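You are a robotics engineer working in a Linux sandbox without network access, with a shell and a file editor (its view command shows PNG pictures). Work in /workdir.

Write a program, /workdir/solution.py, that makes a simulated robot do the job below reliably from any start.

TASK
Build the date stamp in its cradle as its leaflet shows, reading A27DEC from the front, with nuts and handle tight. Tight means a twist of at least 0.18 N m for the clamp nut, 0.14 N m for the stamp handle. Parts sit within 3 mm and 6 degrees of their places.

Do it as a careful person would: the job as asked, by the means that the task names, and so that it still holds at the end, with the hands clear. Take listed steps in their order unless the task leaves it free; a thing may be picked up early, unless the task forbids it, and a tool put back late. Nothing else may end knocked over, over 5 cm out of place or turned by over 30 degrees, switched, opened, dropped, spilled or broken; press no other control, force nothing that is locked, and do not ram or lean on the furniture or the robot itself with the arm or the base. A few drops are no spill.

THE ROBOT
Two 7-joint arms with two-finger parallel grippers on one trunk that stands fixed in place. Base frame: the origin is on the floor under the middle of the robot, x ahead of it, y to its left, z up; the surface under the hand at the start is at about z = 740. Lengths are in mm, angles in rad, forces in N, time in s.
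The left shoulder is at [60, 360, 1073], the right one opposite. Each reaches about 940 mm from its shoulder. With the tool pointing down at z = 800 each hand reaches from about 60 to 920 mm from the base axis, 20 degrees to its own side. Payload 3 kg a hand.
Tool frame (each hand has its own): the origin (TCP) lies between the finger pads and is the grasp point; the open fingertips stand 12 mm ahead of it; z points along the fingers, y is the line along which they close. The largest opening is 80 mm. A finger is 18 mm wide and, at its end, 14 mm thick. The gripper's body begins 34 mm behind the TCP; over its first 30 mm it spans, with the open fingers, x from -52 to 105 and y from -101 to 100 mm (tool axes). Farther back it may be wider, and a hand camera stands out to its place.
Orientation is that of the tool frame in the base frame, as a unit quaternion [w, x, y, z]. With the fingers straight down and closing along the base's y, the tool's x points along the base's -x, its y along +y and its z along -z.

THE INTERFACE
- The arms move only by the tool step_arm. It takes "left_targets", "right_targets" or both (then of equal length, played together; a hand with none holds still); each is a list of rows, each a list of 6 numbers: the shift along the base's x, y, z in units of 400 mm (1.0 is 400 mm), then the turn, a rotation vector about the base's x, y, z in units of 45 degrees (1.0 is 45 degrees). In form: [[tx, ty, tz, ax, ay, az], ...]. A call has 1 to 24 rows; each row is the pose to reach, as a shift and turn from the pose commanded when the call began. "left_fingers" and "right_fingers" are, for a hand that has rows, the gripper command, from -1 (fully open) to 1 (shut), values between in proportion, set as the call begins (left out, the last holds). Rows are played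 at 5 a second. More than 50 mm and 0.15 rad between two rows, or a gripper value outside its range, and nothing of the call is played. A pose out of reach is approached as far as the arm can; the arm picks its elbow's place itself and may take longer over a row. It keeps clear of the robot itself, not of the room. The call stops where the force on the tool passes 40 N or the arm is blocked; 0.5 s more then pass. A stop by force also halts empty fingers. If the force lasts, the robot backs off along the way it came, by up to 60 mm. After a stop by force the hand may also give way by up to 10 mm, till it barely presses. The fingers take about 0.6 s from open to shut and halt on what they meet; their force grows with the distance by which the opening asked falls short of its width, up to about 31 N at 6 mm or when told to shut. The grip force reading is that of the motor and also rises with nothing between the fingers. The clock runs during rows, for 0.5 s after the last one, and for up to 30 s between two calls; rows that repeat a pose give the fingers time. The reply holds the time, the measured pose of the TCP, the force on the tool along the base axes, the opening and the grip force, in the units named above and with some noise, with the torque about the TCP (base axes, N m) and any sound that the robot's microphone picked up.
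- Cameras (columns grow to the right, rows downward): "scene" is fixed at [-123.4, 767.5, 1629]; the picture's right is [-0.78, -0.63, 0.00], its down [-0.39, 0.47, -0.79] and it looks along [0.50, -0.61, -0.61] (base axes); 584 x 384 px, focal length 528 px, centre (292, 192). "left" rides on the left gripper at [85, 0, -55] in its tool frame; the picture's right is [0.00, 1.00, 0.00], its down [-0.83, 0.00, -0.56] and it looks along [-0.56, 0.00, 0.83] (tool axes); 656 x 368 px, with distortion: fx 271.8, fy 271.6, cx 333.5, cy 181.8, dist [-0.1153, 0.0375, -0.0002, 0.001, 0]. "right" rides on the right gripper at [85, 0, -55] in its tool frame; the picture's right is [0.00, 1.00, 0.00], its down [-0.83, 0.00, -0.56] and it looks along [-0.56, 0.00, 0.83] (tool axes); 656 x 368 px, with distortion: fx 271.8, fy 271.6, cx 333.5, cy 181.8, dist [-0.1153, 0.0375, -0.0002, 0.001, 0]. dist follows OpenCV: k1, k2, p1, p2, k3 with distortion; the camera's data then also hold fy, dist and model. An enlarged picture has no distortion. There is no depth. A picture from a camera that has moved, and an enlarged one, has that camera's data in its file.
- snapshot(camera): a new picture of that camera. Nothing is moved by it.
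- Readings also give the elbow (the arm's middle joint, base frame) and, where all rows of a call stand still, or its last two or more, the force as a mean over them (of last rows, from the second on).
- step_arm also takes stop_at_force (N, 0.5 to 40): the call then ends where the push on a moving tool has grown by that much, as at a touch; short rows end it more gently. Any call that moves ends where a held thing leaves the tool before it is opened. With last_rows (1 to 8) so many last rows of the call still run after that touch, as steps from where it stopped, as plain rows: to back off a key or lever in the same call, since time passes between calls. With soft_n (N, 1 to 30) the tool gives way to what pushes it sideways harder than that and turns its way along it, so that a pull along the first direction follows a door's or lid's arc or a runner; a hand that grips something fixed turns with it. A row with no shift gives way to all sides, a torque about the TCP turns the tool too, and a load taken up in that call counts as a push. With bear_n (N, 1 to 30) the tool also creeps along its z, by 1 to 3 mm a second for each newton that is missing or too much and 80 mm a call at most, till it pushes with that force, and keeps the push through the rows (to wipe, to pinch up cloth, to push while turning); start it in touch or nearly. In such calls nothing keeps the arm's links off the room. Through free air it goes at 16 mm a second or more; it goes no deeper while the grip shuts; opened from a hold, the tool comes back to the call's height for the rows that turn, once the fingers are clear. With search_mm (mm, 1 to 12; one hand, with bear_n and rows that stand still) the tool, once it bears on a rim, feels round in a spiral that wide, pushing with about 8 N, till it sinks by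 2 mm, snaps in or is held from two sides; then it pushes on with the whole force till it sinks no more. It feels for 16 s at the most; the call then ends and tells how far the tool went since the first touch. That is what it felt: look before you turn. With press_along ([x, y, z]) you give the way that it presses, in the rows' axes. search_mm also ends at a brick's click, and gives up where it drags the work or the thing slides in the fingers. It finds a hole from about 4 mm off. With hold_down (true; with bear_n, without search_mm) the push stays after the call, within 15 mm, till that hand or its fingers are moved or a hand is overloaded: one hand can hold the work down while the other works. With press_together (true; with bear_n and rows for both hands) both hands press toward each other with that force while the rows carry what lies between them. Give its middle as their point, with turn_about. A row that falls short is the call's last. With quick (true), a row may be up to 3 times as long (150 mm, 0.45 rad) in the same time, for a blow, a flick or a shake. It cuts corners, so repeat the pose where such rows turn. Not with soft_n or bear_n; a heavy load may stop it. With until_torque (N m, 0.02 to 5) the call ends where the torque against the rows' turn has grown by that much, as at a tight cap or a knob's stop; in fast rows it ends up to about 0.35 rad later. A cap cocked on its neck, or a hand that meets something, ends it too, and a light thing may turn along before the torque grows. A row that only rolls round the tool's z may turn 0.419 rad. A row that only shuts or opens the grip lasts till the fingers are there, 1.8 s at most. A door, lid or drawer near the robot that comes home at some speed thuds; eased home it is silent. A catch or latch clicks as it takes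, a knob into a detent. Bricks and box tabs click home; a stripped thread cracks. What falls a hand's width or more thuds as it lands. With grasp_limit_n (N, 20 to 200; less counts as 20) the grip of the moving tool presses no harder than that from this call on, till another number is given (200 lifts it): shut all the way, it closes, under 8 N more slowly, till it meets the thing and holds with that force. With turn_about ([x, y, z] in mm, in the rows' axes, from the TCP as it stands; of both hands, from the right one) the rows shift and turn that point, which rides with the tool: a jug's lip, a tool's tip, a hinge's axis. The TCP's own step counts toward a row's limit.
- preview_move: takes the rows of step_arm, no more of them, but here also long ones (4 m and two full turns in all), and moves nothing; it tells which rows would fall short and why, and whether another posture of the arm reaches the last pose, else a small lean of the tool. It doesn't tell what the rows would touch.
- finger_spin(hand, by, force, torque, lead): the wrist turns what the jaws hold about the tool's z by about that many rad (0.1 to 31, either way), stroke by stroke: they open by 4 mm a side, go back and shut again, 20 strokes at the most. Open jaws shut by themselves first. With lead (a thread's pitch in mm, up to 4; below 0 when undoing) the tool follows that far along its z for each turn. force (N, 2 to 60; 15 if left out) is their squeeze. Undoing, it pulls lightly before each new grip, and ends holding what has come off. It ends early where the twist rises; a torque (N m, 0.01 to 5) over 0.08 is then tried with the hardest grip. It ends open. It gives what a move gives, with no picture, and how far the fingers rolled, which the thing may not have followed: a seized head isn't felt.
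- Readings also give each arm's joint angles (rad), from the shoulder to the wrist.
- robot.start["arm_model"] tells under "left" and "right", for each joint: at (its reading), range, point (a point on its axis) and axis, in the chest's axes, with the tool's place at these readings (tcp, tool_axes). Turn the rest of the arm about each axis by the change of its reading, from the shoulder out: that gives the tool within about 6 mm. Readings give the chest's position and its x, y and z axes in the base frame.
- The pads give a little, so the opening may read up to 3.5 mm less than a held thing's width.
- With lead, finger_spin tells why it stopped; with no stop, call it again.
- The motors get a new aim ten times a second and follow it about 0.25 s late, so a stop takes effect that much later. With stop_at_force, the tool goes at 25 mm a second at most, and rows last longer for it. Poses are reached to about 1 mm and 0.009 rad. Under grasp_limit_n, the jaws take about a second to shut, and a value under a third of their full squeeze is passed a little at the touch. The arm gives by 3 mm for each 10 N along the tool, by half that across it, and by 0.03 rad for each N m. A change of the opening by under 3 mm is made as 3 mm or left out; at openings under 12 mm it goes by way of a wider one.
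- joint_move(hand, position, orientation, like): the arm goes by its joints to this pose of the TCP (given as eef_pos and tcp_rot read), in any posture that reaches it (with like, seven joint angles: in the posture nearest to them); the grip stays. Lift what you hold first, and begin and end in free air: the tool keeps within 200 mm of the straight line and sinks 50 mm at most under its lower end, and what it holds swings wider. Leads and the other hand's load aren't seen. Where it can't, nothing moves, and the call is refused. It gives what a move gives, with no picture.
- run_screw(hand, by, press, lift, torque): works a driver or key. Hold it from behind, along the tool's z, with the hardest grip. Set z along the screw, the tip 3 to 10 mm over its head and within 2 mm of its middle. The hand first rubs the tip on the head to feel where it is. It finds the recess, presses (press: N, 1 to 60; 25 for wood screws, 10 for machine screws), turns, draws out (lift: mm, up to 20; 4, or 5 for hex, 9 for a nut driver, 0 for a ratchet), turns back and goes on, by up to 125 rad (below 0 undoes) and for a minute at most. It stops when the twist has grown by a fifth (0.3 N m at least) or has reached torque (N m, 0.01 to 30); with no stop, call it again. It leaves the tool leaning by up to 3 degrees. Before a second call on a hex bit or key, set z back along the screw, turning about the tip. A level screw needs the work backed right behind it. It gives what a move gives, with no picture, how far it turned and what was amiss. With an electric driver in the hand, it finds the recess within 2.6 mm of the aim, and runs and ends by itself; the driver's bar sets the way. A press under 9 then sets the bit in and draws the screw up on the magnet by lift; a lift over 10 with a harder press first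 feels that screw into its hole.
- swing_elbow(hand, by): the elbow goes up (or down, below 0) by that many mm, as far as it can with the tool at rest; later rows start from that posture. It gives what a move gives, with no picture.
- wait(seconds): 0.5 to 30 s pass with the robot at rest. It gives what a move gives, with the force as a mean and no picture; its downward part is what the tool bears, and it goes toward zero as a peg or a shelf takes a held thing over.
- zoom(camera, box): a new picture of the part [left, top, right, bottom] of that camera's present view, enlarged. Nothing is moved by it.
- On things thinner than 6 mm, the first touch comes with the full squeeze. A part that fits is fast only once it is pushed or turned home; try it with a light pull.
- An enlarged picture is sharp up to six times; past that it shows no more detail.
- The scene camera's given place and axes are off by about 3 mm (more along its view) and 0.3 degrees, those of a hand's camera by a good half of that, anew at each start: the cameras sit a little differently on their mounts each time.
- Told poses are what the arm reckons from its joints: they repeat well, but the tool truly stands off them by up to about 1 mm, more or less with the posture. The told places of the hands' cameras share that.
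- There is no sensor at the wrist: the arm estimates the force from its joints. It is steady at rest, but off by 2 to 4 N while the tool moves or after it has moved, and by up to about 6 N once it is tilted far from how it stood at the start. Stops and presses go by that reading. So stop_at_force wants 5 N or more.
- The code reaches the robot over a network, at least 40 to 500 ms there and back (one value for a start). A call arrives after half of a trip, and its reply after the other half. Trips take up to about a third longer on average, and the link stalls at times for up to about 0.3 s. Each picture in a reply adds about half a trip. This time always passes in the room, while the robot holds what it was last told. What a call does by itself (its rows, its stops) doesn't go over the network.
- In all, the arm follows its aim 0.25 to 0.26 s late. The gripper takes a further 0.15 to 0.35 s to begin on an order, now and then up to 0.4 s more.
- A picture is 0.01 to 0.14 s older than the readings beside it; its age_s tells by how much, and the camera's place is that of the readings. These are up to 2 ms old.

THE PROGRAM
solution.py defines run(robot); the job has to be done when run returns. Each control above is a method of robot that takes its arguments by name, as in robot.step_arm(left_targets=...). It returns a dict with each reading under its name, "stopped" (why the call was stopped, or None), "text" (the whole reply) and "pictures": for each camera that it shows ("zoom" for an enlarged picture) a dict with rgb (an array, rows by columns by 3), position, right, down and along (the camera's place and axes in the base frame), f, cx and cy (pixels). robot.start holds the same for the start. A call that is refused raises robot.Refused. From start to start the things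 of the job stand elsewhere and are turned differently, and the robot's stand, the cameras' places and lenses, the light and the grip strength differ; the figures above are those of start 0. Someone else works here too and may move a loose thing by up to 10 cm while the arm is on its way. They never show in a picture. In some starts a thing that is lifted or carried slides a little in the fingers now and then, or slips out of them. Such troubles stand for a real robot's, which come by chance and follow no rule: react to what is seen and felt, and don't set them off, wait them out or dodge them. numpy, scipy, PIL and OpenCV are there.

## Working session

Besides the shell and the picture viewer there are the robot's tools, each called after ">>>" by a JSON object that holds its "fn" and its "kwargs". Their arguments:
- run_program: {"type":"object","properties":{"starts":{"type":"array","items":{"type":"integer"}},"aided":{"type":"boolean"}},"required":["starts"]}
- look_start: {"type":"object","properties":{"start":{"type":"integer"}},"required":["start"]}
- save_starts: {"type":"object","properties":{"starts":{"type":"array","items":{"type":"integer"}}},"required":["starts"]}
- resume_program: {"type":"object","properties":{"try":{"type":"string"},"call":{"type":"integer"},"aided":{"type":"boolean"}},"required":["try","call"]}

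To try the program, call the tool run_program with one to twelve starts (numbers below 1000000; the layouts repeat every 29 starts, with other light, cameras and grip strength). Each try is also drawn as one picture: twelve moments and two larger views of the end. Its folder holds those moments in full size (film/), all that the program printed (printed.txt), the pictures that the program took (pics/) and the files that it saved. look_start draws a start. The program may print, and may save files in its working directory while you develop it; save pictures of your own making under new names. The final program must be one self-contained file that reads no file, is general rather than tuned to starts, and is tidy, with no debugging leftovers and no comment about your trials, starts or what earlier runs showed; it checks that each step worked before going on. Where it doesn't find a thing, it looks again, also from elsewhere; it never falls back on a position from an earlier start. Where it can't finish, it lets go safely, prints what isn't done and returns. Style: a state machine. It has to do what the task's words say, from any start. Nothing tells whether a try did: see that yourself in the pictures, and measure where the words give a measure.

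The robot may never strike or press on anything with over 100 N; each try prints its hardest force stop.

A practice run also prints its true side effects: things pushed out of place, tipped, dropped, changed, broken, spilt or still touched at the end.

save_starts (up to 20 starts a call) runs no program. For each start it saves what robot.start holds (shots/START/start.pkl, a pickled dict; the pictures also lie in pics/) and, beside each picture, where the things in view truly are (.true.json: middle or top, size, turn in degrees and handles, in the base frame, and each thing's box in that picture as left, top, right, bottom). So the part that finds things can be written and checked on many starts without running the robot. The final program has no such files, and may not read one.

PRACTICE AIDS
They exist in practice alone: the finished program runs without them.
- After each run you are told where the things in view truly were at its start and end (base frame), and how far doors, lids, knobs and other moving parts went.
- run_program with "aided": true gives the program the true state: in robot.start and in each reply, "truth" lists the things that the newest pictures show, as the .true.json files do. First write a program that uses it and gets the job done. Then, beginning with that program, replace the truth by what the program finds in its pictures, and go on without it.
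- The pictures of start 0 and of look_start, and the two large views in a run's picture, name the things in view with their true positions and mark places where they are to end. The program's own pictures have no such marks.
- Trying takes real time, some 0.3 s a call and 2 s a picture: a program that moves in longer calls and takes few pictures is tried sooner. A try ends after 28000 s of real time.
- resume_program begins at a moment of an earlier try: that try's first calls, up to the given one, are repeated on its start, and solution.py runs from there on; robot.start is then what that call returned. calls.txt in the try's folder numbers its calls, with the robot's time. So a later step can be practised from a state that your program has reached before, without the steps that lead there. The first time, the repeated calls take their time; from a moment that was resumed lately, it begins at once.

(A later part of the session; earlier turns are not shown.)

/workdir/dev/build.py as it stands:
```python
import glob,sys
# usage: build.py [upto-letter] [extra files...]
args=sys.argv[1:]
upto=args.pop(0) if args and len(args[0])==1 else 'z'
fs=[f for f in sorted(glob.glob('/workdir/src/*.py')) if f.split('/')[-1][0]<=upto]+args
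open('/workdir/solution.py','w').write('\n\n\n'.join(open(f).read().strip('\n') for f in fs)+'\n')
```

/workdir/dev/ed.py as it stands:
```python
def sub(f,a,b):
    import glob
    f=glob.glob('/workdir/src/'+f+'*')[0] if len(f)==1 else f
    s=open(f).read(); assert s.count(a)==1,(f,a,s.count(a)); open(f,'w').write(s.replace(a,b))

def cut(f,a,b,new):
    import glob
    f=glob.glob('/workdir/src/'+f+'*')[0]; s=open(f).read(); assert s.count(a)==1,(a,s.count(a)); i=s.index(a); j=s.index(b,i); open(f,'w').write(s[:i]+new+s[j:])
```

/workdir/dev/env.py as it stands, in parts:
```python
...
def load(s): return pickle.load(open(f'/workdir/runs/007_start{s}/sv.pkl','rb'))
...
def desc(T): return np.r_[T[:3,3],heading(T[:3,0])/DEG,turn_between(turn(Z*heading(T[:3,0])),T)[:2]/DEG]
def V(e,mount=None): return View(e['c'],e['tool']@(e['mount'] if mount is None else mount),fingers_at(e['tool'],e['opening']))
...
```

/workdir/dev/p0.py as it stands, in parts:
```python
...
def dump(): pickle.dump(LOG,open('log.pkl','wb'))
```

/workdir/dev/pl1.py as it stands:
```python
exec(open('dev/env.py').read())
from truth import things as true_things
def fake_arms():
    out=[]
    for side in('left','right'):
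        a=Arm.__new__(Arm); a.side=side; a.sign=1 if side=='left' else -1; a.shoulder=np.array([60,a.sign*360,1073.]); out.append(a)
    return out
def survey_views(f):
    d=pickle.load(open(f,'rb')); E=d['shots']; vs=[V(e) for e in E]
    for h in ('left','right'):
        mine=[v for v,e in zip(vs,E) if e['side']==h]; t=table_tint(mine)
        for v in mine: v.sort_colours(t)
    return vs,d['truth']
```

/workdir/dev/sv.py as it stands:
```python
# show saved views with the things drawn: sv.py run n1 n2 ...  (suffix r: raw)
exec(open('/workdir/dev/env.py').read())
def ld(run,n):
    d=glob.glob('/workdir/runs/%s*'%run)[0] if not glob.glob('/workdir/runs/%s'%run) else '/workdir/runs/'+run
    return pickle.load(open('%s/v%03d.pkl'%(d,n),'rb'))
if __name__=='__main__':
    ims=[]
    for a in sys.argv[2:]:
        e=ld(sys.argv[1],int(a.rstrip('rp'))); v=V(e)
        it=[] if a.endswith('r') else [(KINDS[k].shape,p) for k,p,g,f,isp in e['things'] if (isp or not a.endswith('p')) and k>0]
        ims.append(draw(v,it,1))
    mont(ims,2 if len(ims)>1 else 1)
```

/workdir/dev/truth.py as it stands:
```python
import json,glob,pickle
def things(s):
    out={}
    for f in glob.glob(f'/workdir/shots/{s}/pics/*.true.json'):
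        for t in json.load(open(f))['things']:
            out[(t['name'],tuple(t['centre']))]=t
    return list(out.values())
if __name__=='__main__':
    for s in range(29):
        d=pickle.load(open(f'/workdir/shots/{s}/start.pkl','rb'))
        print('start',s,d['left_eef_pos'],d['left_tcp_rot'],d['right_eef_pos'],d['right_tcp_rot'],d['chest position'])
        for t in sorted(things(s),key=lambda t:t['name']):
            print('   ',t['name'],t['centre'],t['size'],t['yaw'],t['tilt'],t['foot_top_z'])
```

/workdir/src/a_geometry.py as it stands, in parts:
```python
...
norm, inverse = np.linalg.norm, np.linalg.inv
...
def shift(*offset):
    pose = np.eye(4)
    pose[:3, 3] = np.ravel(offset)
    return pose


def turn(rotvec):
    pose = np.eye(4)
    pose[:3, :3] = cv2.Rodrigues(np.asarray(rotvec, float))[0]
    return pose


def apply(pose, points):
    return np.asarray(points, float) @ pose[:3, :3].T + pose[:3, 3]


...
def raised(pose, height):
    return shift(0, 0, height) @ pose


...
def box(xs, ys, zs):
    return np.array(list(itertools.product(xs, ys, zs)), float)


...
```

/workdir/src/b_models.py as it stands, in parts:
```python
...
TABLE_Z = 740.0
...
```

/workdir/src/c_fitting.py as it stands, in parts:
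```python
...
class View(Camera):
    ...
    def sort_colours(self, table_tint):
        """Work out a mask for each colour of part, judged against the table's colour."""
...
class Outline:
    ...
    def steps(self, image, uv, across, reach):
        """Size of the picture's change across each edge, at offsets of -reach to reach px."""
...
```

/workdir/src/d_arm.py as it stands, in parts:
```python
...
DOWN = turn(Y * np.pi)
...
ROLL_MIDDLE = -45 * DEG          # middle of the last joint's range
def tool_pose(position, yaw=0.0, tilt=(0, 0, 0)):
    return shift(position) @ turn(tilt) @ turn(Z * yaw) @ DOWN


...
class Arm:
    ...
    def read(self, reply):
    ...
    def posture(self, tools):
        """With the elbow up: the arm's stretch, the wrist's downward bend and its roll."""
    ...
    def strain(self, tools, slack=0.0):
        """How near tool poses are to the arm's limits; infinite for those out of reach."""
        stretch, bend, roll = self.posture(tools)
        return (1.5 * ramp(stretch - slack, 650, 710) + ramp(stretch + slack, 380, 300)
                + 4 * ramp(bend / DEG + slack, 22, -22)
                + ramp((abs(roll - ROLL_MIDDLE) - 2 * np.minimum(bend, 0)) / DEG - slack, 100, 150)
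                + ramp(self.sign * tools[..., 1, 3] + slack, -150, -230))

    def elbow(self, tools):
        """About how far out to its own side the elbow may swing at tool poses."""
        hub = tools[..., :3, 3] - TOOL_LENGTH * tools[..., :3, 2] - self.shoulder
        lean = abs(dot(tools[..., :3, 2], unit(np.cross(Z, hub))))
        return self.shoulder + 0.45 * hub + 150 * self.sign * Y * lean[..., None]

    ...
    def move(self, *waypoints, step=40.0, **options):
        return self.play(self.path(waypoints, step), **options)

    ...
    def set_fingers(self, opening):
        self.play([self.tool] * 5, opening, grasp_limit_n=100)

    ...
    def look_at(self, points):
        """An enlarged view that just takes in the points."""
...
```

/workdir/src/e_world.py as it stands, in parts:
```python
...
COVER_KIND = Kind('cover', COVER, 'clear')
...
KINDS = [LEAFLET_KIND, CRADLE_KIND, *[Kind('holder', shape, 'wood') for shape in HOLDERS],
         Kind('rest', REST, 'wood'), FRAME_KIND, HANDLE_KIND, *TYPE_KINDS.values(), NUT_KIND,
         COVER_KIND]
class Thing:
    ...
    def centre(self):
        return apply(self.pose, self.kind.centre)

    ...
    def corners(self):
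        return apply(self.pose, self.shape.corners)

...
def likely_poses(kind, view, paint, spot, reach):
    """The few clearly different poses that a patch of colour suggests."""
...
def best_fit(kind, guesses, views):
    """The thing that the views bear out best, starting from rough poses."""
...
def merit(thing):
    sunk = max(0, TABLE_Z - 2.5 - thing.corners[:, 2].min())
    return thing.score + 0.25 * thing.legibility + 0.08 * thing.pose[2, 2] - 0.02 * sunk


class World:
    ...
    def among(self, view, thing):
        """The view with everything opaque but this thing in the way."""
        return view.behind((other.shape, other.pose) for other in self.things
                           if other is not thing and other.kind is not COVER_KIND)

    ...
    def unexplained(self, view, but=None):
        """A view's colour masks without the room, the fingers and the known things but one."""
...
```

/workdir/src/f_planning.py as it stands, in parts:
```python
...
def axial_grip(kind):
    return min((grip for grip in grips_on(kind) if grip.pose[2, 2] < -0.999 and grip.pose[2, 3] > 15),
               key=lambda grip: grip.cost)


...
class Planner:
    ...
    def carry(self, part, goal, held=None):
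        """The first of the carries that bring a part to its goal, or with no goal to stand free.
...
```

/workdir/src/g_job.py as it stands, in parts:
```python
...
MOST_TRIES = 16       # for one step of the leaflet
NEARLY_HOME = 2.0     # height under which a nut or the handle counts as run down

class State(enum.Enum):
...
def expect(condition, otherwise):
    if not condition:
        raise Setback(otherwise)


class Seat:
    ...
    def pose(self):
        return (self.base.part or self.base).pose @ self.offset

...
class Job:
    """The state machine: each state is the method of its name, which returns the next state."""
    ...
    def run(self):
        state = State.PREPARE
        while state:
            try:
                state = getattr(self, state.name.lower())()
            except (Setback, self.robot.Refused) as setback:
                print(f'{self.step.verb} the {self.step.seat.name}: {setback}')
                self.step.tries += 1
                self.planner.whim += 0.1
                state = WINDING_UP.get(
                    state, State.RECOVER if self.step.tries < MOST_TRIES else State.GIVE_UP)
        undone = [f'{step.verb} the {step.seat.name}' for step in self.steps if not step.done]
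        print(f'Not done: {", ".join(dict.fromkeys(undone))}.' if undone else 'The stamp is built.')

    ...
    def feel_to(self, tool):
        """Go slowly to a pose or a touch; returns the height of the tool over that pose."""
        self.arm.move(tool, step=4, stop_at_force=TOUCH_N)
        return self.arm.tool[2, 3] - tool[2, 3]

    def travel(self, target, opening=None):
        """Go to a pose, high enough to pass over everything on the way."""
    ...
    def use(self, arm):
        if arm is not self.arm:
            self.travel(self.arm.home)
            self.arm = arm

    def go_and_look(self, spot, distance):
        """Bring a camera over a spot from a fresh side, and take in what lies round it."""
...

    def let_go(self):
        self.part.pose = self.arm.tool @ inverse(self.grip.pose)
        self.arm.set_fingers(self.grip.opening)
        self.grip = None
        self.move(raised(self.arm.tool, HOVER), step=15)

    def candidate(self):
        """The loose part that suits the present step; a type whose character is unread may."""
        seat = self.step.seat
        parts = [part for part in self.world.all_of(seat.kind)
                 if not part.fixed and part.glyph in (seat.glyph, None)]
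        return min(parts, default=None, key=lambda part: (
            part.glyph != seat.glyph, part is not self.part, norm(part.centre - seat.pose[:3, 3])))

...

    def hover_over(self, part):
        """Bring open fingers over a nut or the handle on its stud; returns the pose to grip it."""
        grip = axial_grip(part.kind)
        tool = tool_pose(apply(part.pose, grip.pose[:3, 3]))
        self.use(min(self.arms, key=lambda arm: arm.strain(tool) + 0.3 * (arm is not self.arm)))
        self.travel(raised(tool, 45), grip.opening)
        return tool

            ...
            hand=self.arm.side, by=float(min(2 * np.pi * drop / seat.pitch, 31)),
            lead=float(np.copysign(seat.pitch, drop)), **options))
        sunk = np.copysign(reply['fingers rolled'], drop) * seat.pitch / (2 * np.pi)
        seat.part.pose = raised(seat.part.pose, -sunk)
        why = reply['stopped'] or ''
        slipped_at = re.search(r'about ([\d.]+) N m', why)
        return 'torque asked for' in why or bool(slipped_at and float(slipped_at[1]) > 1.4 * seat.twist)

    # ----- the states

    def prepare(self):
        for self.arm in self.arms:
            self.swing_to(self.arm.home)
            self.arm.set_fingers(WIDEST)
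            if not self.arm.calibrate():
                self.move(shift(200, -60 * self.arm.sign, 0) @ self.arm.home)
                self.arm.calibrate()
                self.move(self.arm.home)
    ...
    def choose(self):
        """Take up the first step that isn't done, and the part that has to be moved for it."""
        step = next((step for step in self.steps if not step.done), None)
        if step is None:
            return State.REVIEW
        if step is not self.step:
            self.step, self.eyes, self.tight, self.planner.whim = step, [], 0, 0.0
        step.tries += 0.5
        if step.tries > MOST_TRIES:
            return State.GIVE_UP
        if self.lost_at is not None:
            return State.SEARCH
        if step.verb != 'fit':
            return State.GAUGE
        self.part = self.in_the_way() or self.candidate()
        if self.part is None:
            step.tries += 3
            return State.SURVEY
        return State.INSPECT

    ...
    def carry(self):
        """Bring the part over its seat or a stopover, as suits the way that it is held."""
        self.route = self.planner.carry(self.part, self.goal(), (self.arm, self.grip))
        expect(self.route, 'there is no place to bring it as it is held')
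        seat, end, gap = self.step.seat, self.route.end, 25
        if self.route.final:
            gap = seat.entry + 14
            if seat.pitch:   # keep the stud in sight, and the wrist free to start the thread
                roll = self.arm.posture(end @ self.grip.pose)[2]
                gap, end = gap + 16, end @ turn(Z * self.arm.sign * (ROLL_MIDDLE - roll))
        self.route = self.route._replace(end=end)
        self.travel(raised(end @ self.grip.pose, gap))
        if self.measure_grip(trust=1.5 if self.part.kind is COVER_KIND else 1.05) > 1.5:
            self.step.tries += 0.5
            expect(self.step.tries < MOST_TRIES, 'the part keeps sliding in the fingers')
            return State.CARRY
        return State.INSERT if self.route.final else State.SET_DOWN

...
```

```bash
cd /workdir && sed -n '/^1174 GAUGE/,$p' runs/031_start25/trace.txt | grep -v "nut \[" | cut -c1-330 | head -30; python3 dev/sv.py 031_start16 123p 125p 126r 128p
```

```text
1174 GAUGE tighten right clamp nut left 3.5
    v138 frame [ 0.36  1.49  0.47 -0.   -0.   -0.09] 0.74
    seat right clamp nut True [0.14 0.01 0.17]
1190 SPIN tighten right clamp nut right 4.5
    feel [ 0.26 -1.01 -0.35  0.34 -0.23  0.23]
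    feel [ 0.26  0.89  0.15 -0.46  0.11 -0.34]
      R fingers rolled: 2.426 | strokes: 3 open 39.3
1215 GAUGE tighten left clamp nut right 4.5
    v140 frame [-0.05 -0.45 -0.94  0.    0.    0.02] 0.79
    seat left clamp nut True [-0.06 -0.06  0.58]
1232 SPIN tighten left clamp nut left 5.5
    feel [-0.15 -0.24  0.48 -0.    0.    0.34]
    feel [ 0.55  0.06 -0.52  0.    0.   -0.23]
      R fingers rolled: 3.456 | strokes: 3 | stopped: the twist at the wrist rose to the torque asked for open 39.1
1258 GAUGE tighten right clamp nut left 5.5
    v142 frame [ 0.32  0.66  0.57 -0.   -0.   -0.17] 0.74
    seat right clamp nut True [-0.02  0.02 -0.09]
1279 SPIN tighten right clamp nut right 6.5
    feel [-0.22 -0.35 -0.31  0.34  0.11 -0.11]
    feel [ 0.18 -0.05  0.09 -0.11  0.   -0.11]
      ELBOW right [266.1, -107.8, 1101.1] [ 1.13  1.39 -1.21  1.24  1.27  1.29  2.09] [733.8 -50.4 812.7]
      R fingers rolled: 4.765 | strokes: 10 | stopped: the arm has no room for the strokes open 25.5
1342 GAUGE tighten left clamp nut right 6.5
      ELBOW right [257.0, -100.0, 1091.8] [ 1.18  1.47 -1.41  1.25  1.41  1.44  2.08] [733.9 -50.2 851.9]
      ELBOW right [183.9, -201.0, 1330.2] [ 1.25  0.49 -0.95  2.03  0.51  0.88  1.45] [ 616.  -157.1  934.8]
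    v144 frame [ 0.89  0.71  1.22  0.   -0.    0.1 ] 0.3
    seat left clamp nut False [-0.06 -0.06 -0.11]
    v147 frame [-1.38  0.05 -1.21 -0.    0.   -0.24] 0.18
  !! the frame is not seen in its place open 79.6 [ 738.1   97.8  911.9 -179.8  179.8]
1366 RECOVER tighten left clamp nut left 7.5
```

View /workdir/dev/m.png

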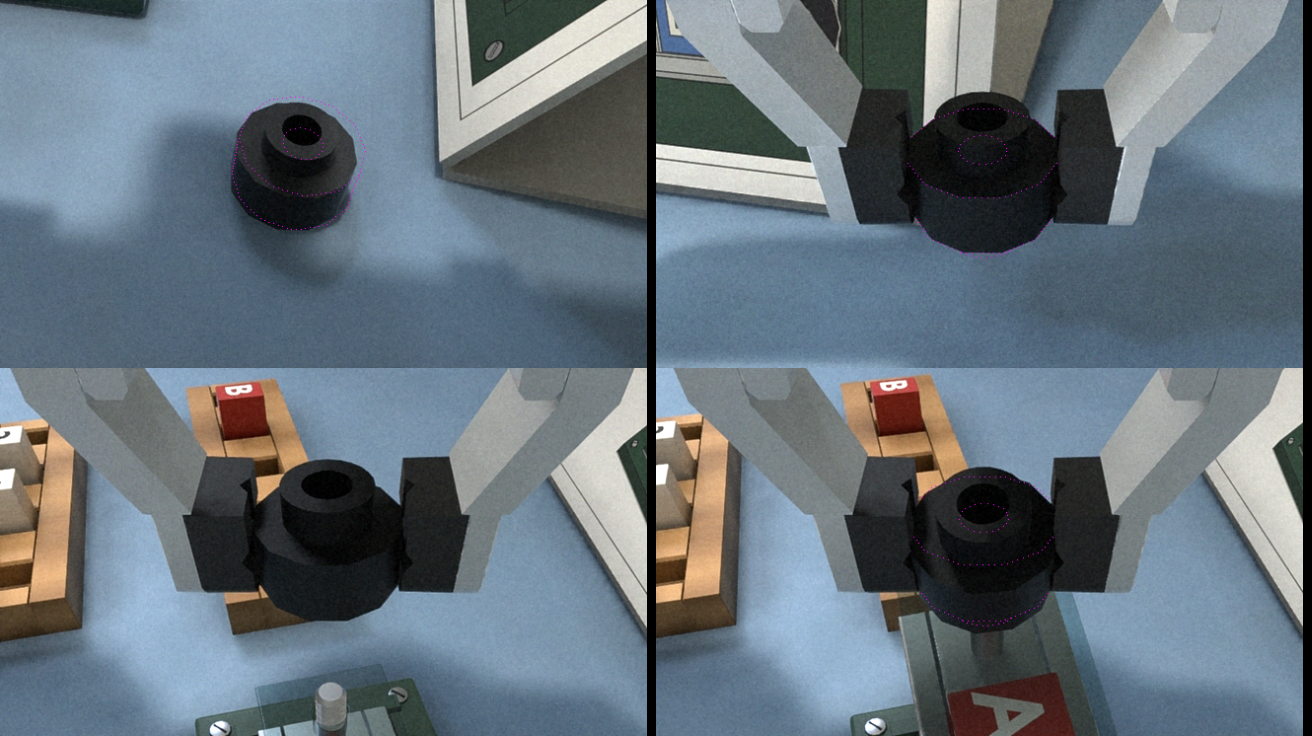

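```bash
cd /workdir && sed -n '1,/^def freedom/p' src/c_fitting.py; sed -n '/^class Shape/,$p' src/a_geometry.py | grep -v '^$' | head -48
```

```text
# ---------------------------------------------------------------------------
# Pictures, and fitting a body's edges to them
# ---------------------------------------------------------------------------

def sample(image, uv, border=cv2.BORDER_REPLICATE):
    """Bilinear values of an image at a 2-D array of pixel positions."""
    return cv2.remap(image, uv.astype(np.float32), None, cv2.INTER_LINEAR, borderMode=border)


def blur(image, sigma):
    return cv2.GaussianBlur(image, (0, 0), sigma)


def local_mean(image, mask, sigma):
    mask = np.float32(mask)
    return blur(image * mask, sigma) / (blur(mask, sigma) + 1e-4)


class Camera:
    def __init__(self, pose, f, centre, size):
        self.pose, self.eye, self.f = pose, pose[:3, 3], f
        self.centre, self.size = np.asarray(centre), np.asarray(size)

    def project(self, points):
        local = (np.asarray(points) - self.eye) @ self.pose[:3, :3]
        return local[..., :2] / np.maximum(local[..., 2:], 1.0) * self.f + self.centre

    def on_level(self, uv, z):
        flat = (np.asarray(uv) - self.centre) / self.f
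        rays = np.concatenate([flat, np.ones_like(flat[..., :1])], -1) @ self.pose[:3, :3].T
        return self.eye + rays * ((z - self.eye[2]) / np.minimum(rays[..., 2:], -0.02))

    def grid(self):
        return np.dstack(np.meshgrid(*map(np.arange, self.size)))

    def inside(self, uv, margin=3):
        return ((uv >= margin) & (uv < self.size - 1 - margin)).all(-1)

    def scale(self, point):
        """Pixels per mm at a point."""
        return self.f / max((point - self.eye) @ self.pose[:3, 2], 1.0)

    def draw(self, shape, pose):
        """For each pixel, the number of the body's piece that shows there, or -1."""
        canvas = np.full(self.size[::-1], -1, np.int16)
        pieces = [apply(inverse(self.pose) @ pose, points) for points, _ in shape.pieces]
        for k in np.argsort([-norm(points.mean(0)) for points in pieces]):
            ahead = pieces[k][:, 2] > 20
            a, b = pieces[k][ahead, None], pieces[k][~ahead]
            cuts = a + (b - a) * (a[..., 2:] - 20) / (a[..., 2:] - b[:, 2:])
            points = np.vstack([a[:, 0], cuts.reshape(-1, 3)])
            if len(points):
                uv = np.rint(points[:, :2] / points[:, 2:] * self.f + self.centre)
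                cv2.fillConvexPoly(canvas, cv2.convexHull(np.int32(uv)), int(k))
        return canvas


class View(Camera):
    """An undistorted picture with its camera; blockers are (shape, pose) pairs in the way."""

    def __init__(self, picture, pose, blockers=()):
        self.rgb = picture['rgb'].astype(np.float32)
        super().__init__(pose, picture['f'], (picture['cx'] - 0.5, picture['cy'] - 0.5),
                         self.rgb.shape[1::-1])
        self.blockers = list(blockers)
        self.tone = blur(np.log(self.rgb + 40), 0.7)
        self.light = blur(self.rgb, 0.7)
        self.grain = 1.5 * np.median(norm(self.tone[::3, 2:] - self.tone[::3, :-2], axis=2)) / 2
        red, green, blue = cv2.split(np.log(blur(self.rgb, 1) + 4))
        self.tints = np.dstack([red - blue, green - (red + blue) / 2, (red + green + blue) / 3])
        self.paint = {}

    def behind(self, blockers):
        view = copy.copy(self)
        view.blockers = self.blockers + list(blockers)
        return view

    def shows(self, points, margin=3):
        seen = self.inside(self.project(points), margin)
        for shape, pose in self.blockers:
            back = inverse(pose)
            eye = apply(back, self.eye)
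            rays = apply(back, points) - eye
            near = seen & (norm(np.cross(unit(rays), shape.middle - eye), axis=1) < shape.radius)
            if near.any():
                seen[near] = shape.cast(eye, unit(rays[near]))[0] > norm(rays[near], axis=1) - 0.5
        return seen

    def sort_colours(self, table_tint):
        """Work out a mask for each colour of part, judged against the table's colour."""
        alike = norm(self.tints[..., :2] - table_tint[:2], axis=2) < 0.1
        if alike.mean() > 0.1:
            table_tint = np.median(self.tints[alike][::7], axis=0)
        warm, green, light = cv2.split(self.tints - np.float32(table_tint))
        table = (abs(warm + 0.03) < 0.16) & (abs(green) < 0.09) & (light > -0.9)
        light = light - local_mean(light, table, 25)
        grey = (warm > 0.13) & (warm < 0.6) & (green < 0.09)
        black = (light < -0.8) & (warm > -0.25) & (warm < 0.6) & (green < 0.09) | grey & (light < -0.3)
        masks = {'table': table, 'print': ~table, 'black': black, 'white': grey & (light > -0.6),
                 'green': (green > 0.09) & (warm < 0.6), 'blue': warm < -0.25,
                 'red': (warm > 0.55) & (green < -0.1), 'wood': (warm > 0.6) & (green > -0.1),
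                 'brass': (warm > 0.8) & (green > 0.08), 'rubber': (light < -0.5) & (warm > 0)}
        self.paint = {colour: np.float32(mask) for colour, mask in masks.items()}
        span = np.clip(14 * self.scale(self.on_level(self.size / 2, TABLE_Z)), 8, 60)
        teal, clear = green - 0.15 * warm - 0.1 * light, 0
        for ground, weight in (('table', 1), ('green', 0.4)):
            mask = cv2.erode(self.paint[ground], np.ones((5, 5)))
            excess = local_mean(teal, mask, 1.2) - local_mean(teal, mask, span)
            clear += weight * mask * np.clip(excess / 0.025, -1, 1)
        self.paint['clear'] = clear
        return self


class Outline:
    """The edge samples of a body that one view shows."""

    def __init__(self, shape, pose, view, most=900):
        index = np.flatnonzero(shape.visible_edges(apply(inverse(pose), view.eye)))
        index = index[view.shows(apply(pose, shape.points[index]))]
        self.index = index[::len(index) // most + 1]
        self.points, self.tangents = shape.points[self.index], shape.tangents[self.index]
        self.edge_of = shape.edge_of[self.index]
        self.view = view

    def pixels(self, pose):
        """Picture positions of the samples and the directions across their edges."""
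        uv = self.view.project(apply(pose, self.points))
        along = unit(self.view.project(apply(pose, self.points + 0.1 * self.tangents)) - uv)
        return uv, along[:, ::-1] * [1, -1]

    def steps(self, image, uv, across, reach):
        """Size of the picture's change across each edge, at offsets of -reach to reach px."""
        offsets = np.arange(-reach - 1, reach + 2)[None, :, None]
        line = uv[:, None] + offsets * across[:, None]
        along = across[:, None, ::-1] * [1, -1]
        profile = sum(sample(image, line + k * along) for k in (-3, -1.5, 0, 1.5, 3)) / 5
        change = (profile[:, 2:] - profile[:, :-2]) / 2
        same = (self.edge_of[1:] == self.edge_of[:-1]) & (norm(uv[1:] - uv[:-1], axis=1) < 25)
        total, count = change.copy(), np.ones(len(uv))
        for here, there in ((np.s_[1:], np.s_[:-1]), (np.s_[:-1], np.s_[1:])):
            total[here] += change[there] * same[:, None, None]
            count[here] += same
        return norm(total, axis=2) / count[:, None]

    def ridges(self, uv, across, reach):
        """Edge evidence of 0 to 1 at the offsets where the change peaks."""
        size = self.steps(self.view.tone, uv, across, reach + 2)
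        peak = size >= ndimage.maximum_filter1d(size, 5, axis=1)
        excess = np.maximum(size - 0.5 * self.view.grain, 0)
        return (peak * excess / (excess + 0.012 + self.view.grain))[:, 2:-2]

    def match(self, pose, reach):
        """Nearby picture edges: their positions, directions and strengths."""
        uv, across = self.pixels(pose)
        offsets = np.arange(-reach, reach + 1)
        ridges = self.ridges(uv, across, reach)
        best = (ridges * np.exp(-0.5 * (offsets / (0.8 * reach)) ** 2)).argmax(1)
        uv = uv + across * offsets[best, None]
        size = self.steps(self.view.light, uv, across, 2)
        weight = np.maximum(size - 0.4 * size[:, 1:4].max(1, keepdims=True), 1e-9)
        fine = np.clip(weight @ np.arange(-2, 3) / weight.sum(1), -1, 1)
        return uv + across * fine[:, None], across, ridges[np.arange(len(uv)), best]

    def misses(self, pose, found, across):
        return ((self.view.project(apply(pose, self.points)) - found) * across).sum(1)

    def slopes(self, pose, freedom, across):
        """Pixels that the samples move across their edges for each row of freedom."""
        uv = self.view.project(apply(pose, self.points))
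        return np.transpose([self.misses(moved(pose, row * 1e-3), uv, across) * 1e3
                             for row in freedom])


def outlines(shape, pose, views, most=900):
    found = [Outline(shape, pose, view, most) for view in views]
    return [outline for outline in found if len(outline.points) > 5]


def freedom(shifts, turns=(0, 0, 0), axes=np.eye(4), lever=(0, 0, 0)):
class Shape:
    """A rigid body made of coloured convex pieces, and of rims drawn on their faces."""
    def __init__(self, pieces, rims=(), spacing=1.5):
        self.pieces = pieces
        self.colours = np.array([colour for _, colour in pieces] + ['none'])
        self.corners = np.vstack([points for points, _ in pieces] + list(rims))
        self.planes, edges, first = [], [], 0
        for points, _ in pieces:
            hull = ConvexHull(points)
            faces = hull.equations
            self.planes.append(faces[np.unique(faces.round(3) + 0.0, axis=0, return_index=True)[1]])
            for i, j in zip(*np.nonzero(hull.neighbors > np.arange(len(faces))[:, None])):
                if faces[i, :3] @ faces[hull.neighbors[i, j], :3] < 0.9995:
                    edges.append((*(first + np.delete(hull.simplices[i], j)), False))
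            first += len(points)
        for rim in rims:
            edges += [(first + i, first + (i + 1) % len(rim), True) for i in range(len(rim))]
            first += len(rim)
        samples = []
        for number, (a, b, drawn) in enumerate(edges):
            count = max(1, int(norm(self.corners[a] - self.corners[b]) / spacing))
            samples += [(a, b, number, drawn, (k + 0.5) / count) for k in range(count)]
        self.samples = samples = np.array(samples)
        a, b = self.corners[samples[:, 0].astype(int)], self.corners[samples[:, 1].astype(int)]
        self.points = a + (b - a) * samples[:, 4:]
        self.tangents = unit(b - a)
        self.edge_of = samples[:, 2].astype(int)
        self.drawn = samples[:, 3] > 0
        self.middle = (self.corners.min(0) + self.corners.max(0)) / 2
        self.radius = norm(self.corners - self.middle, axis=1).max()
    def bounds(self, margin=0.0):
        return box(*zip(self.corners.min(0) - margin, self.corners.max(0) + margin))
    def cast(self, eye, rays):
        """Distance, face normal and piece (-1 for none) where unit rays first hit."""
        distance = np.full(len(rays), 1e6)
        normal, piece = np.zeros((len(rays), 3)), np.full(len(rays), -1)
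        for k, planes in enumerate(self.planes):
            slope = rays @ planes[:, :3].T
            slope[slope == 0] = 1e-12
            t = -(planes[:, :3] @ eye + planes[:, 3]) / slope
            entries = np.where(slope < 0, t, -np.inf)
            near = entries.max(1)
            hit = (near < np.where(slope > 0, t, np.inf).min(1)) & (near > 0) & (near < distance)
            distance[hit], piece[hit] = near[hit], k
            normal[hit] = planes[entries[hit].argmax(1), :3]
        return distance, normal, piece
    def visible_edges(self, eye):
        """Which edge samples show as an edge from a point in the body's frame."""
```

```bash
cd /workdir && cat > /tmp/e.py <<'EOF'
exec(open('dev/ed.py').read())
sub('g', "NEARLY_HOME = 2.0 ", "STROKE = 4.2          # how far the wrist rolls at one go, well inside its range\nNEARLY_HOME = 2.0 ")
cut('g', "    def hover_over(self, part):", "\n    # ----- the states", '''    def hover_over(self, part, way=1):
        """Bring open fingers over a part on its stud, wound back for a stroke; returns the grip."""
        grip = axial_grip(part.kind)
        tool = tool_pose(apply(part.pose, grip.pose[:3, 3]))
        self.use(min(self.arms, key=lambda arm: arm.strain(tool) + 0.3 * (arm is not self.arm)))
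        tool = self.arm.rolled(tool, -way * STROKE / 2)
        self.travel(raised(tool, 45), grip.opening)
        return grip._replace(pose=tool)

    def screw(self, seat, drop, **options):
        """Turn a part some way down its thread, or up; returns whether it became tight."""
        way, why = np.sign(drop), ''
        tool, _, opening, _ = self.hover_over(seat.part, way)
        expect(self.feel_to(raised(tool, 16)) < 2.5 and self.feel_to(tool) < 2.5,
               'the fingers met something')
        angle = 2 * np.pi * drop / seat.pitch
        strokes = int(abs(angle) / STROKE) + 1
        for _ in range(strokes):
            self.move(tool)
            reply = self.arm.read(self.robot.finger_spin(
                hand=self.arm.side, by=float(angle / strokes), lead=float(way * seat.pitch),
                **options))
            self.open_fingers(opening)
            sunk = way * abs(reply['fingers rolled']) * seat.pitch / (2 * np.pi)
            tool, seat.part.pose = raised(tool, -sunk), raised(seat.part.pose, -sunk)
            why = reply['stopped'] or ''
            if why:
                break
        twists = [float(twist) for twist in re.findall(r'about ([\\d.]+) N m', why)]
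        return 'torque asked for' in why or max(twists, default=0) > 1.4 * seat.twist
''')
sub('g', '''    def let_go(self):
        self.part.pose = self.arm.tool @ inverse(self.grip.pose)
        self.arm.set_fingers(self.grip.opening)
''', '''    def open_fingers(self, opening):
        for _ in range(3):
            if self.arm.opening < opening - 2:
                self.arm.set_fingers(opening)

    def let_go(self):
        self.part.pose = self.arm.tool @ inverse(self.grip.pose)
        self.open_fingers(self.grip.opening)
''')
sub('d', "    def elbow(self, tools):", '''    def rolled(self, tool, angle):
        """A pose turned about the tool's z till the wrist is at an angle from its middle."""
        return tool @ turn(Z * (angle + self.sign * (self.posture(tool)[2] - ROLL_MIDDLE)))

    def elbow(self, tools):''')
sub('g', '''                roll = self.arm.posture(end @ self.grip.pose)[2]
                gap, end = gap + 16, end @ turn(Z * self.arm.sign * (ROLL_MIDDLE - roll))
''', '''                gap += 16
                end = self.arm.rolled(end @ DOWN @ turn(Z * spare), 0) @ turn(-Z * spare) @ DOWN
''') if 0 else None
sub('g', "        step.tries += 1\n        return State.SPIN", "        step.tries += 0.5\n        return State.SPIN")
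EOF
python3 /tmp/e.py; python3 dev/build.py dev/dbg.py; cat > /tmp/t.py <<'EOF'
__name__='x'
exec(open('dev/sv.py').read())
exec(open('dev/pl1.py').read())
for a in fake_arms():
    T=a.rolled(tool_pose((700,0,820)),-2.1); print(a.posture(T)[2],a.posture(T@turn(Z*1.))[2])
def wd(run,n):
    e=ld(run,n); w=World(); w.table=e['table']; w.things=[]; part=None
    for k,p,g,f,isp in e['things']:
        t=Thing(KINDS[k],p); t.glyph=g; t.fixed=f; w.things.append(t)
        if isp: part=t
    return w,part,e
w,t,e=wd('031_start16',123); wide=V(ld('031_start16',122)).sort_colours(e['tint']); c=w.among(V(e),t)
for g in likely_poses(t.kind,wide,w.unexplained(wide,t),t.centre,15):
    f=best_fit(t.kind,[g],[c]); print(desc(g),desc(f.pose),round(f.score,2),round(merit(f),2))
EOF
python3 /tmp/t.py
```

```text
1.3146018366025514 0.31460183660255137
-2.8853981633974484 -1.8853981633974484
[ 814.33 -193.45  740.      0.      0.      0.  ] [ 815.36 -189.58  735.56    3.17    0.      0.  ] 0.65 0.69
[ 815.73 -189.24  758.    180.   -180.      0.  ] [ 815.55 -188.68  758.31 -176.72  179.71   10.29] 0.73 0.65
[ 806.18 -188.82  753.04  -34.29   50.7    74.36] [ 805.17 -187.54  753.08  -40.12   58.     68.82] 0.31 0.31
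[ 823.09 -189.99  753.04 -154.29   39.05  -81.09] [ 824.37 -189.03  752.84 -151.56   42.86  -79.14] 0.31 0.31
[ 823.09 -199.16  753.04  154.29  -39.05  -81.09] [ 825.65 -199.65  752.79  154.38  -38.92  -81.15] 0.33 0.33
[ 819.48 -204.41  753.04  120.    -77.94  -45.  ] [ 819.58 -204.69  754.19  119.15  -78.6   -43.84] 0.33 0.33
```

```bash
cd /workdir && cat > /tmp/e.py <<'EOF'
exec(open('dev/ed.py').read())
sub('e', '''    sunk = max(0, TABLE_Z - 2.5 - thing.corners[:, 2].min())
    return thing.score + 0.25 * thing.legibility + 0.08 * thing.pose[2, 2] - 0.02 * sunk
''', '''    sunk = max(0, TABLE_Z - 2.5 - thing.corners[:, 2].min())
    return thing.score + 0.25 * thing.legibility + 0.07 * max(thing.pose[2, 2], 0) - 0.04 * sunk
''')
EOF
python3 /tmp/e.py; cat > dev/p_drop.py <<'EOF'
class Done(Exception): pass
def run(robot):
    j=Job(robot); r=np.random.default_rng(int(abs(robot.start['left_eef_pos'][0])*10)); D=[]
    keep=int(r.integers(1,4)); carry=Job.carry; choose=Job.choose; gone=[]
    def mychoose(self):
        for s in self.steps:
            if s.verb!='fit': s.done=True
        if all(s.done for s in self.steps): return State.FINISH
        return choose(self)
    def mycarry(self):
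        if self.steps.index(self.step)<=keep or self.part is not self.candidate(): return carry(self)
        part=self.part; F=self.seats[0].part.pose
        x=self.step.seat.offset[0,3] if r.random()<.4 else r.uniform(-90,90)
        spot=apply(F,(x,r.uniform(-22,22),0)); P=self.arm.tool@inverse(self.grip.pose); part.pose=P
        T=shift(np.r_[spot[:2]-part.centre[:2],r.uniform(812,835)-part.corners[:,2].min()])@self.arm.tool
        if self.arm.strain(T,6)==np.inf: T=self.arm.rolled(tool_pose(T[:3,3]+10*Z),0)
        self.travel(raised(T,25)); self.feel_to(T); self.arm.set_fingers(60); self.grip=None; self.move(raised(T,60))
        self.world.things.remove(part); e=dict(kind=KINDS.index(part.kind),glyph=part.glyph,spot=spot,n=[]); self.eyes=[]
        study=self.world.study; self.world.study=lambda v:None
        for d in (270,270,270):
            self.go_and_look(np.r_[spot[:2],750],d); e['n'].append(_N[0])
        tr=robot.snapshot(camera=self.arm.side)['truth']; e['truth']=tr
        names={'A':'letter a','2':'two','7':'seven','D':'letter d','E':'letter e','C':'letter c'}
        import json; tr=tr if isinstance(tr,list) else tr['things']
        mid=lambda t:np.array(t.get('middle') or t.get('top'),float)
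        c=[mid(t) for t in tr if names.get(part.glyph,part.kind.name) in t['name'] and 'rest' not in t['name'] and all(norm(mid(t)-g)>6 for g in gone)]
        if c:
            c=min(c,key=lambda p:norm(p-spot)); gone.append(c); e['centre']=c; self.eyes=[]
            for _ in range(3):
                self.go_and_look(c,160+.6*part.kind.radius); e['n'].append(_N[0])
                self.arm.look_at(c+r.normal(size=3)*2+box(*[(-1,1)]*3)*(part.kind.radius*.75+14)); e['n'].append(_N[0])
        self.world.study=study
        part.pose=shift(100,0,600); part.fixed=True; self.world.things.append(part); self.step.done=True
        D.append(e); pickle.dump(D,open('drops.pkl','wb'))
        return State.CHOOSE
    Job.carry=mycarry; Job.choose=mychoose
    c=next(s for s in j.steps if s.seat.kind is COVER_KIND); j.steps.remove(c); j.steps.append(c)
    j.run()
EOF
python3 dev/build.py dev/dbg.py dev/p_drop.py; python3 -c "
import json; d=json.load(open('shots/8/pics/000_left.true.json')); print(str(d)[:420])"; grep -n "def things" -A8 dev/truth.py | cut -c1-160
```

```text
{'time_s': 0.0, 'things': [{'name': 'type frame', 'centre': [862.0, -148.0, 762.0], 'size': [172.0, 40.0, 44.0], 'yaw': 87.0, 'tilt': 0, 'foot_top_z': [740.0, 784.0], 'box': [67, 187, 163, 214]}, {'name': 'letter a type', 'centre': [687.0, 337.0, 756.0], 'size': [16.0, 24.0, 32.0], 'yaw': -67.0, 'tilt': 0, 'foot_top_z': [740.0, 772.0], 'box': [365, 98, 382, 121]}, {'name': 'figure two type', 'centre': [623.0, 130.0, 
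2:def things(s):
3-    out={}
4-    for f in glob.glob(f'/workdir/shots/{s}/pics/*.true.json'):
5-        for t in json.load(open(f))['things']:
6-            out[(t['name'],tuple(t['centre']))]=t
7-    return list(out.values())
8-if __name__=='__main__':
9-    for s in range(29):
10-        d=pickle.load(open(f'/workdir/shots/{s}/start.pkl','rb'))
```

```bash
cd /workdir && sed -i "s/t.get('middle') or t.get('top')/t['centre']/" dev/p_drop.py && python3 dev/build.py dev/dbg.py dev/p_drop.py
```

```text
(no output)
```

>>> {"fn": "run_program", "kwargs": {"starts": [0,15,2,28], "aided": true}}

```text
start 0: the program ran to its end; ended at 648 s after 431 calls; force stops 0; side effects: none; picture: runs/032_start0/film.png
truly, at the start (base frame, mm): type frame middle [476.0, -179.0, 762.0], turned 81.0 degrees; letter a type middle [723.0, 314.0, 756.0], turned -130.0 degrees; figure two type middle [520.0, 26.0, 756.0], turned -26.0 degrees; figure seven type middle [448.0, -22.0, 756.0], turned 172.0 degrees; letter d type middle [726.0, 161.0, 756.0], turned -143.0 degrees; letter e type middle [455.0, 88.0, 756.0], turned 67.0 degrees; letter c type middle [542.0, -143.0, 756.0], turned 112.0 degrees; clear cover middle [557.0, -459.0, 759.0], turned 113.0 degrees; clamp nut middle [724.0, -193.0, 749.0], turned 29.0 degrees; clamp nut middle [628.0, -234.0, 749.0], turned -110.0 degrees; stamp handle middle [790.0, -415.0, 755.0], turned 85.0 degrees; cover rest middle [540.0, -388.0, 746.0], turned -58.0 degrees; letter b type middle [640.0, 230.0, 762.0], turned -90.0 degrees; figure four type middle [520.0, 170.0, 762.0], turned -90.0 degrees; figure three type middle [520.0, 210.0, 762.0], turned -90.0 degrees; letter holder middle [640.0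, 190.0, 749.0], turned -90.0 degrees
truly, at the end (base frame, mm): type frame middle [635.0, -75.0, 782.0], turned 90.0 degrees; letter a type middle [636.0, -26.0, 772.0], turned -90.0 degrees; figure two type middle [636.0, -45.0, 772.0], turned -90.0 degrees; figure seven type middle [512.0, -160.0, 748.0], turned -137.0 degrees; letter d type middle [557.0, -288.0, 752.0], turned 9.0 degrees; letter e type middle [560.0, -166.0, 748.0], turned -99.0 degrees; letter c type middle [515.0, -110.0, 748.0], turned 125.0 degrees; clear cover middle [557.0, -459.0, 759.0], turned 113.0 degrees; clamp nut middle [724.0, -193.0, 749.0], turned 29.0 degrees; clamp nut middle [628.0, -234.0, 749.0], turned -110.0 degrees; stamp handle middle [790.0, -415.0, 755.0], turned 85.0 degrees; cover rest middle [540.0, -388.0, 746.0], turned -58.0 degrees; figure three type middle [520.0, 210.0, 762.0], turned -90.0 degrees; figure four type middle [520.0, 170.0, 762.0], turned -90.0 degrees; figure holder middle [520.0, 190.0, 749.0], turned -90.0 degrees; letter b type middle [640.0, 230.0, 762.0], turned -90.0 degrees
Not done: fit the type C, fit the right clamp nut, fit the left clamp nut, fit the stamp handle, fit the clear cover.

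start 15: the program ran to its end; ended at 852 s after 502 calls; force stops 0; side effects: stamp type c on the floor; picture: runs/032_start15/film.png
truly, at the start (base frame, mm): type frame middle [786.0, -465.0, 762.0], turned 102.0 degrees; letter a type middle [499.0, 325.0, 756.0], turned 77.0 degrees; figure two type middle [581.0, 314.0, 756.0], turned 39.0 degrees; figure seven type middle [466.0, 103.0, 756.0], turned 3.0 degrees; letter d type middle [681.0, 349.0, 756.0], turned -37.0 degrees; letter e type middle [455.0, 220.0, 756.0], turned -36.0 degrees; letter c type middle [737.0, -59.0, 756.0], turned 130.0 degrees; clear cover middle [497.0, -270.0, 748.0], turned 85.0 degrees; clamp nut middle [769.0, -132.0, 749.0], turned -80.0 degrees; clamp nut middle [733.0, -270.0, 749.0], turned -71.0 degrees; stamp handle middle [638.0, -476.0, 755.0], turned 5.0 degrees; cover rest middle [600.0, -345.0, 746.0], turned -90.0 degrees; figure three type middle [520.0, 210.0, 762.0], turned -90.0 degrees; figure four type middle [520.0, 170.0, 762.0], turned -90.0 degrees; figure holder middle [520.0, 190.0, 749.0], turned -90.0 degrees; letter b type middle [640.0, 230.0, 762.0], turned -90.0 degrees
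truly, at the end (base frame, mm): type frame middle [635.0, -75.0, 782.0], turned 90.0 degrees; letter a type middle [635.0, -25.0, 772.0], turned -90.0 degrees; figure two type middle [637.0, -108.0, 784.0], turned 153.0 degrees; figure seven type middle [754.0, -317.0, 748.0], turned 17.0 degrees; letter d type middle [762.0, -102.0, 748.0], turned 128.0 degrees; letter e type middle [701.0, -89.0, 752.0], turned -110.0 degrees; letter c type middle [425.0, -199.0, 8.0], turned -79.0 degrees; clear cover middle [497.0, -270.0, 748.0], turned 85.0 degrees; clamp nut middle [769.0, -133.0, 749.0], turned -81.0 degrees; clamp nut middle [733.0, -270.0, 749.0], turned -71.0 degrees; stamp handle middle [639.0, -478.0, 755.0], turned -49.0 degrees; figure three type middle [520.0, 210.0, 762.0], turned -90.0 degrees; figure four type middle [520.0, 170.0, 762.0], turned -90.0 degrees; cover rest middle [600.0, -345.0, 746.0], turned -90.0 degrees; figure holder middle [520.0, 190.0, 749.0], turned -90.0 degrees; letter b type middle [640.0, 230.0, 762.0], turned -90.0 degrees
fit the type C: no camera can be brought to see it
Not done: fit the type C, fit the right clamp nut, fit the left clamp nut, fit the stamp handle, fit the clear cover.

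start 2: the program ran to its end; ended at 943 s after 559 calls; force stops 0; side effects: none; picture: runs/032_start2/film.png
truly, at the start (base frame, mm): type frame middle [503.0, -392.0, 762.0], turned 76.0 degrees; letter a type middle [523.0, 61.0, 756.0], turned -104.0 degrees; figure two type middle [461.0, 315.0, 756.0], turned 53.0 degrees; figure seven type middle [762.0, 277.0, 756.0], turned -77.0 degrees; letter d type middle [540.0, 128.0, 756.0], turned 77.0 degrees; letter e type middle [732.0, 86.0, 756.0], turned 64.0 degrees; letter c type middle [540.0, -90.0, 756.0], turned -58.0 degrees; clear cover middle [463.0, -197.0, 748.0], turned 69.0 degrees; clamp nut middle [757.0, -186.0, 749.0], turned 160.0 degrees; clamp nut middle [671.0, -189.0, 749.0], turned -74.0 degrees; stamp handle middle [734.0, -361.0, 755.0], turned -19.0 degrees; letter holder middle [640.0, 240.0, 749.0], turned -90.0 degrees; letter b type middle [640.0, 280.0, 762.0], turned -90.0 degrees; figure four type middle [520.0, 220.0, 762.0], turned -90.0 degrees; figure three type middle [520.0, 260.0, 762.0], turned -90.0 degrees; figure holder middle [520.0, 240.0, 749.0], turned -90.0 degrees
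truly, at the end (base frame, mm): 
The stamp is built.

start 28: the program ran to its end; ended at 1056 s after 616 calls; force stops 0; side effects: none; picture: runs/032_start28/film.png
truly, at the start (base frame, mm): type frame middle [505.0, -422.0, 762.0], turned 91.0 degrees; letter a type middle [510.0, 382.0, 756.0], turned -41.0 degrees; figure two type middle [428.0, 280.0, 756.0], turned 138.0 degrees; figure seven type middle [661.0, -182.0, 756.0], turned 20.0 degrees; letter d type middle [709.0, -120.0, 756.0], turned -121.0 degrees; letter e type middle [520.0, -71.0, 756.0], turned -91.0 degrees; letter c type middle [461.0, -41.0, 756.0], turned 176.0 degrees; clear cover middle [721.0, -348.0, 748.0], turned 176.0 degrees; clamp nut middle [741.0, -184.0, 749.0], turned -99.0 degrees; clamp nut middle [762.0, -285.0, 749.0], turned 109.0 degrees; stamp handle middle [686.0, -489.0, 755.0], turned -78.0 degrees; cover rest middle [600.0, -295.0, 746.0], turned -90.0 degrees; figure four type middle [520.0, 220.0, 762.0], turned -90.0 degrees; figure three type middle [520.0, 260.0, 762.0], turned -90.0 degrees; figure holder middle [520.0, 240.0, 749.0], turned -90.0 degrees; letter holder middle [640.0, 240.0, 749.0], turned -90.0 degrees
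truly, at the end (base frame, mm): 
fit the clear cover: the cover is not as it was last seen
The stamp is built.
```

```bash
cd /workdir; cat > /tmp/t.py <<'EOF'
__name__='x'
exec(open('dev/sv.py').read())
ims=[]
for d in sorted(glob.glob('runs/032*')):
    for i,e in enumerate(pickle.load(open(d+'/drops.pkl','rb'))):
        tr=e['truth']; tr=tr if isinstance(tr,list) else tr['things']
        t=[t for t in tr if 'centre' in e and norm(t['centre']-e['centre'])<1]
        print(d[9:],i,KINDS[e['kind']].name,e['glyph'],t and (int(norm((e['centre']-e['spot'])[:2])),t[0]['centre'][2],t[0]['tilt'],t[0]['foot_top_z'][0]),end=' | ')
        if t and (t[0]['foot_top_z'][0]>742 or t[0]['tilt'] not in (0,90,180,84,96)):
            im=ld(d[5:],e['n'][4])['c']['rgb']; h,w=im.shape[:2]; im=cv2.resize(im[:,(w-h)//2-30:(w+h)//2+30],(250,215))[...,::-1].copy(); cv2.putText(im,d[14:]+'/%d'%i,(3,15),0,.5,(0,255,255)); ims.append(im)
    print()
ims+=[ims[0]*0]*(-len(ims)%4); cv2.imwrite('dev/m.png',np.vstack([np.hstack(ims[i:i+4]) for i in range(0,len(ims),4)]))
EOF
python3 dev/build.py dev/dbg.py; python3 /tmp/t.py; tail -12 runs/032_start0/trace.txt | cut -c1-120
```

```text
start0 0 type 7 (111, 748.0, 90, 740.0) | start0 1 type D (135, 752.0, 90, 740.0) | start0 2 type E (149, 748.0, 90, 740.0) | 
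start15 0 type 2 (59, 784.0, 90, 776.0) | start15 1 type 7 (209, 748.0, 90, 740.0) | start15 2 type D (98, 748.0, 90, 740.0) | start15 3 type E (64, 752.0, 90, 740.0) | 
start2 0 type D (199, 748.0, 90, 740.0) | start2 1 type E (139, 756.0, 180, 740.0) | start2 2 type C (87, 748.0, 90, 740.0) | start2 3 nut None (1, 785.0, 0, 776.0) | start2 4 nut None (150, 752.0, 90, 735.0) | start2 5 handle None [] | start2 6 cover None [] | 
start28 0 type D (137, 748.0, 90, 740.0) | start28 1 type E (1, 778.0, 6, 761.0) | start28 2 type C (0, 792.0, 0, 776.0) | start28 3 nut None (152, 751.0, 50, 732.0) | start28 4 nut None [] | start28 5 handle None [] | start28 6 cover None [] | 
    feel [ 0.12  0.33 -0.07  0.    0.    0.  ]
501 INSPECT fit type C left 0.5
    v77 gone type C [ 543.  -144.1  740.   113.3    0. ]
    v77 new type E [ 564.4 -150.5  748.   -98.8   90. ] 0.73
509 SURVEY fit type C left 4.0
541 SURVEY fit type C right 7.5
567 SURVEY fit type C right 11.0
592 SURVEY fit type C right 14.5
618 SURVEY fit type C right 18.0
645 GIVE_UP fit type C right 18.5
645 RELEASE fit type C right 18.5
645 FINISH fit type C right 18.5
```

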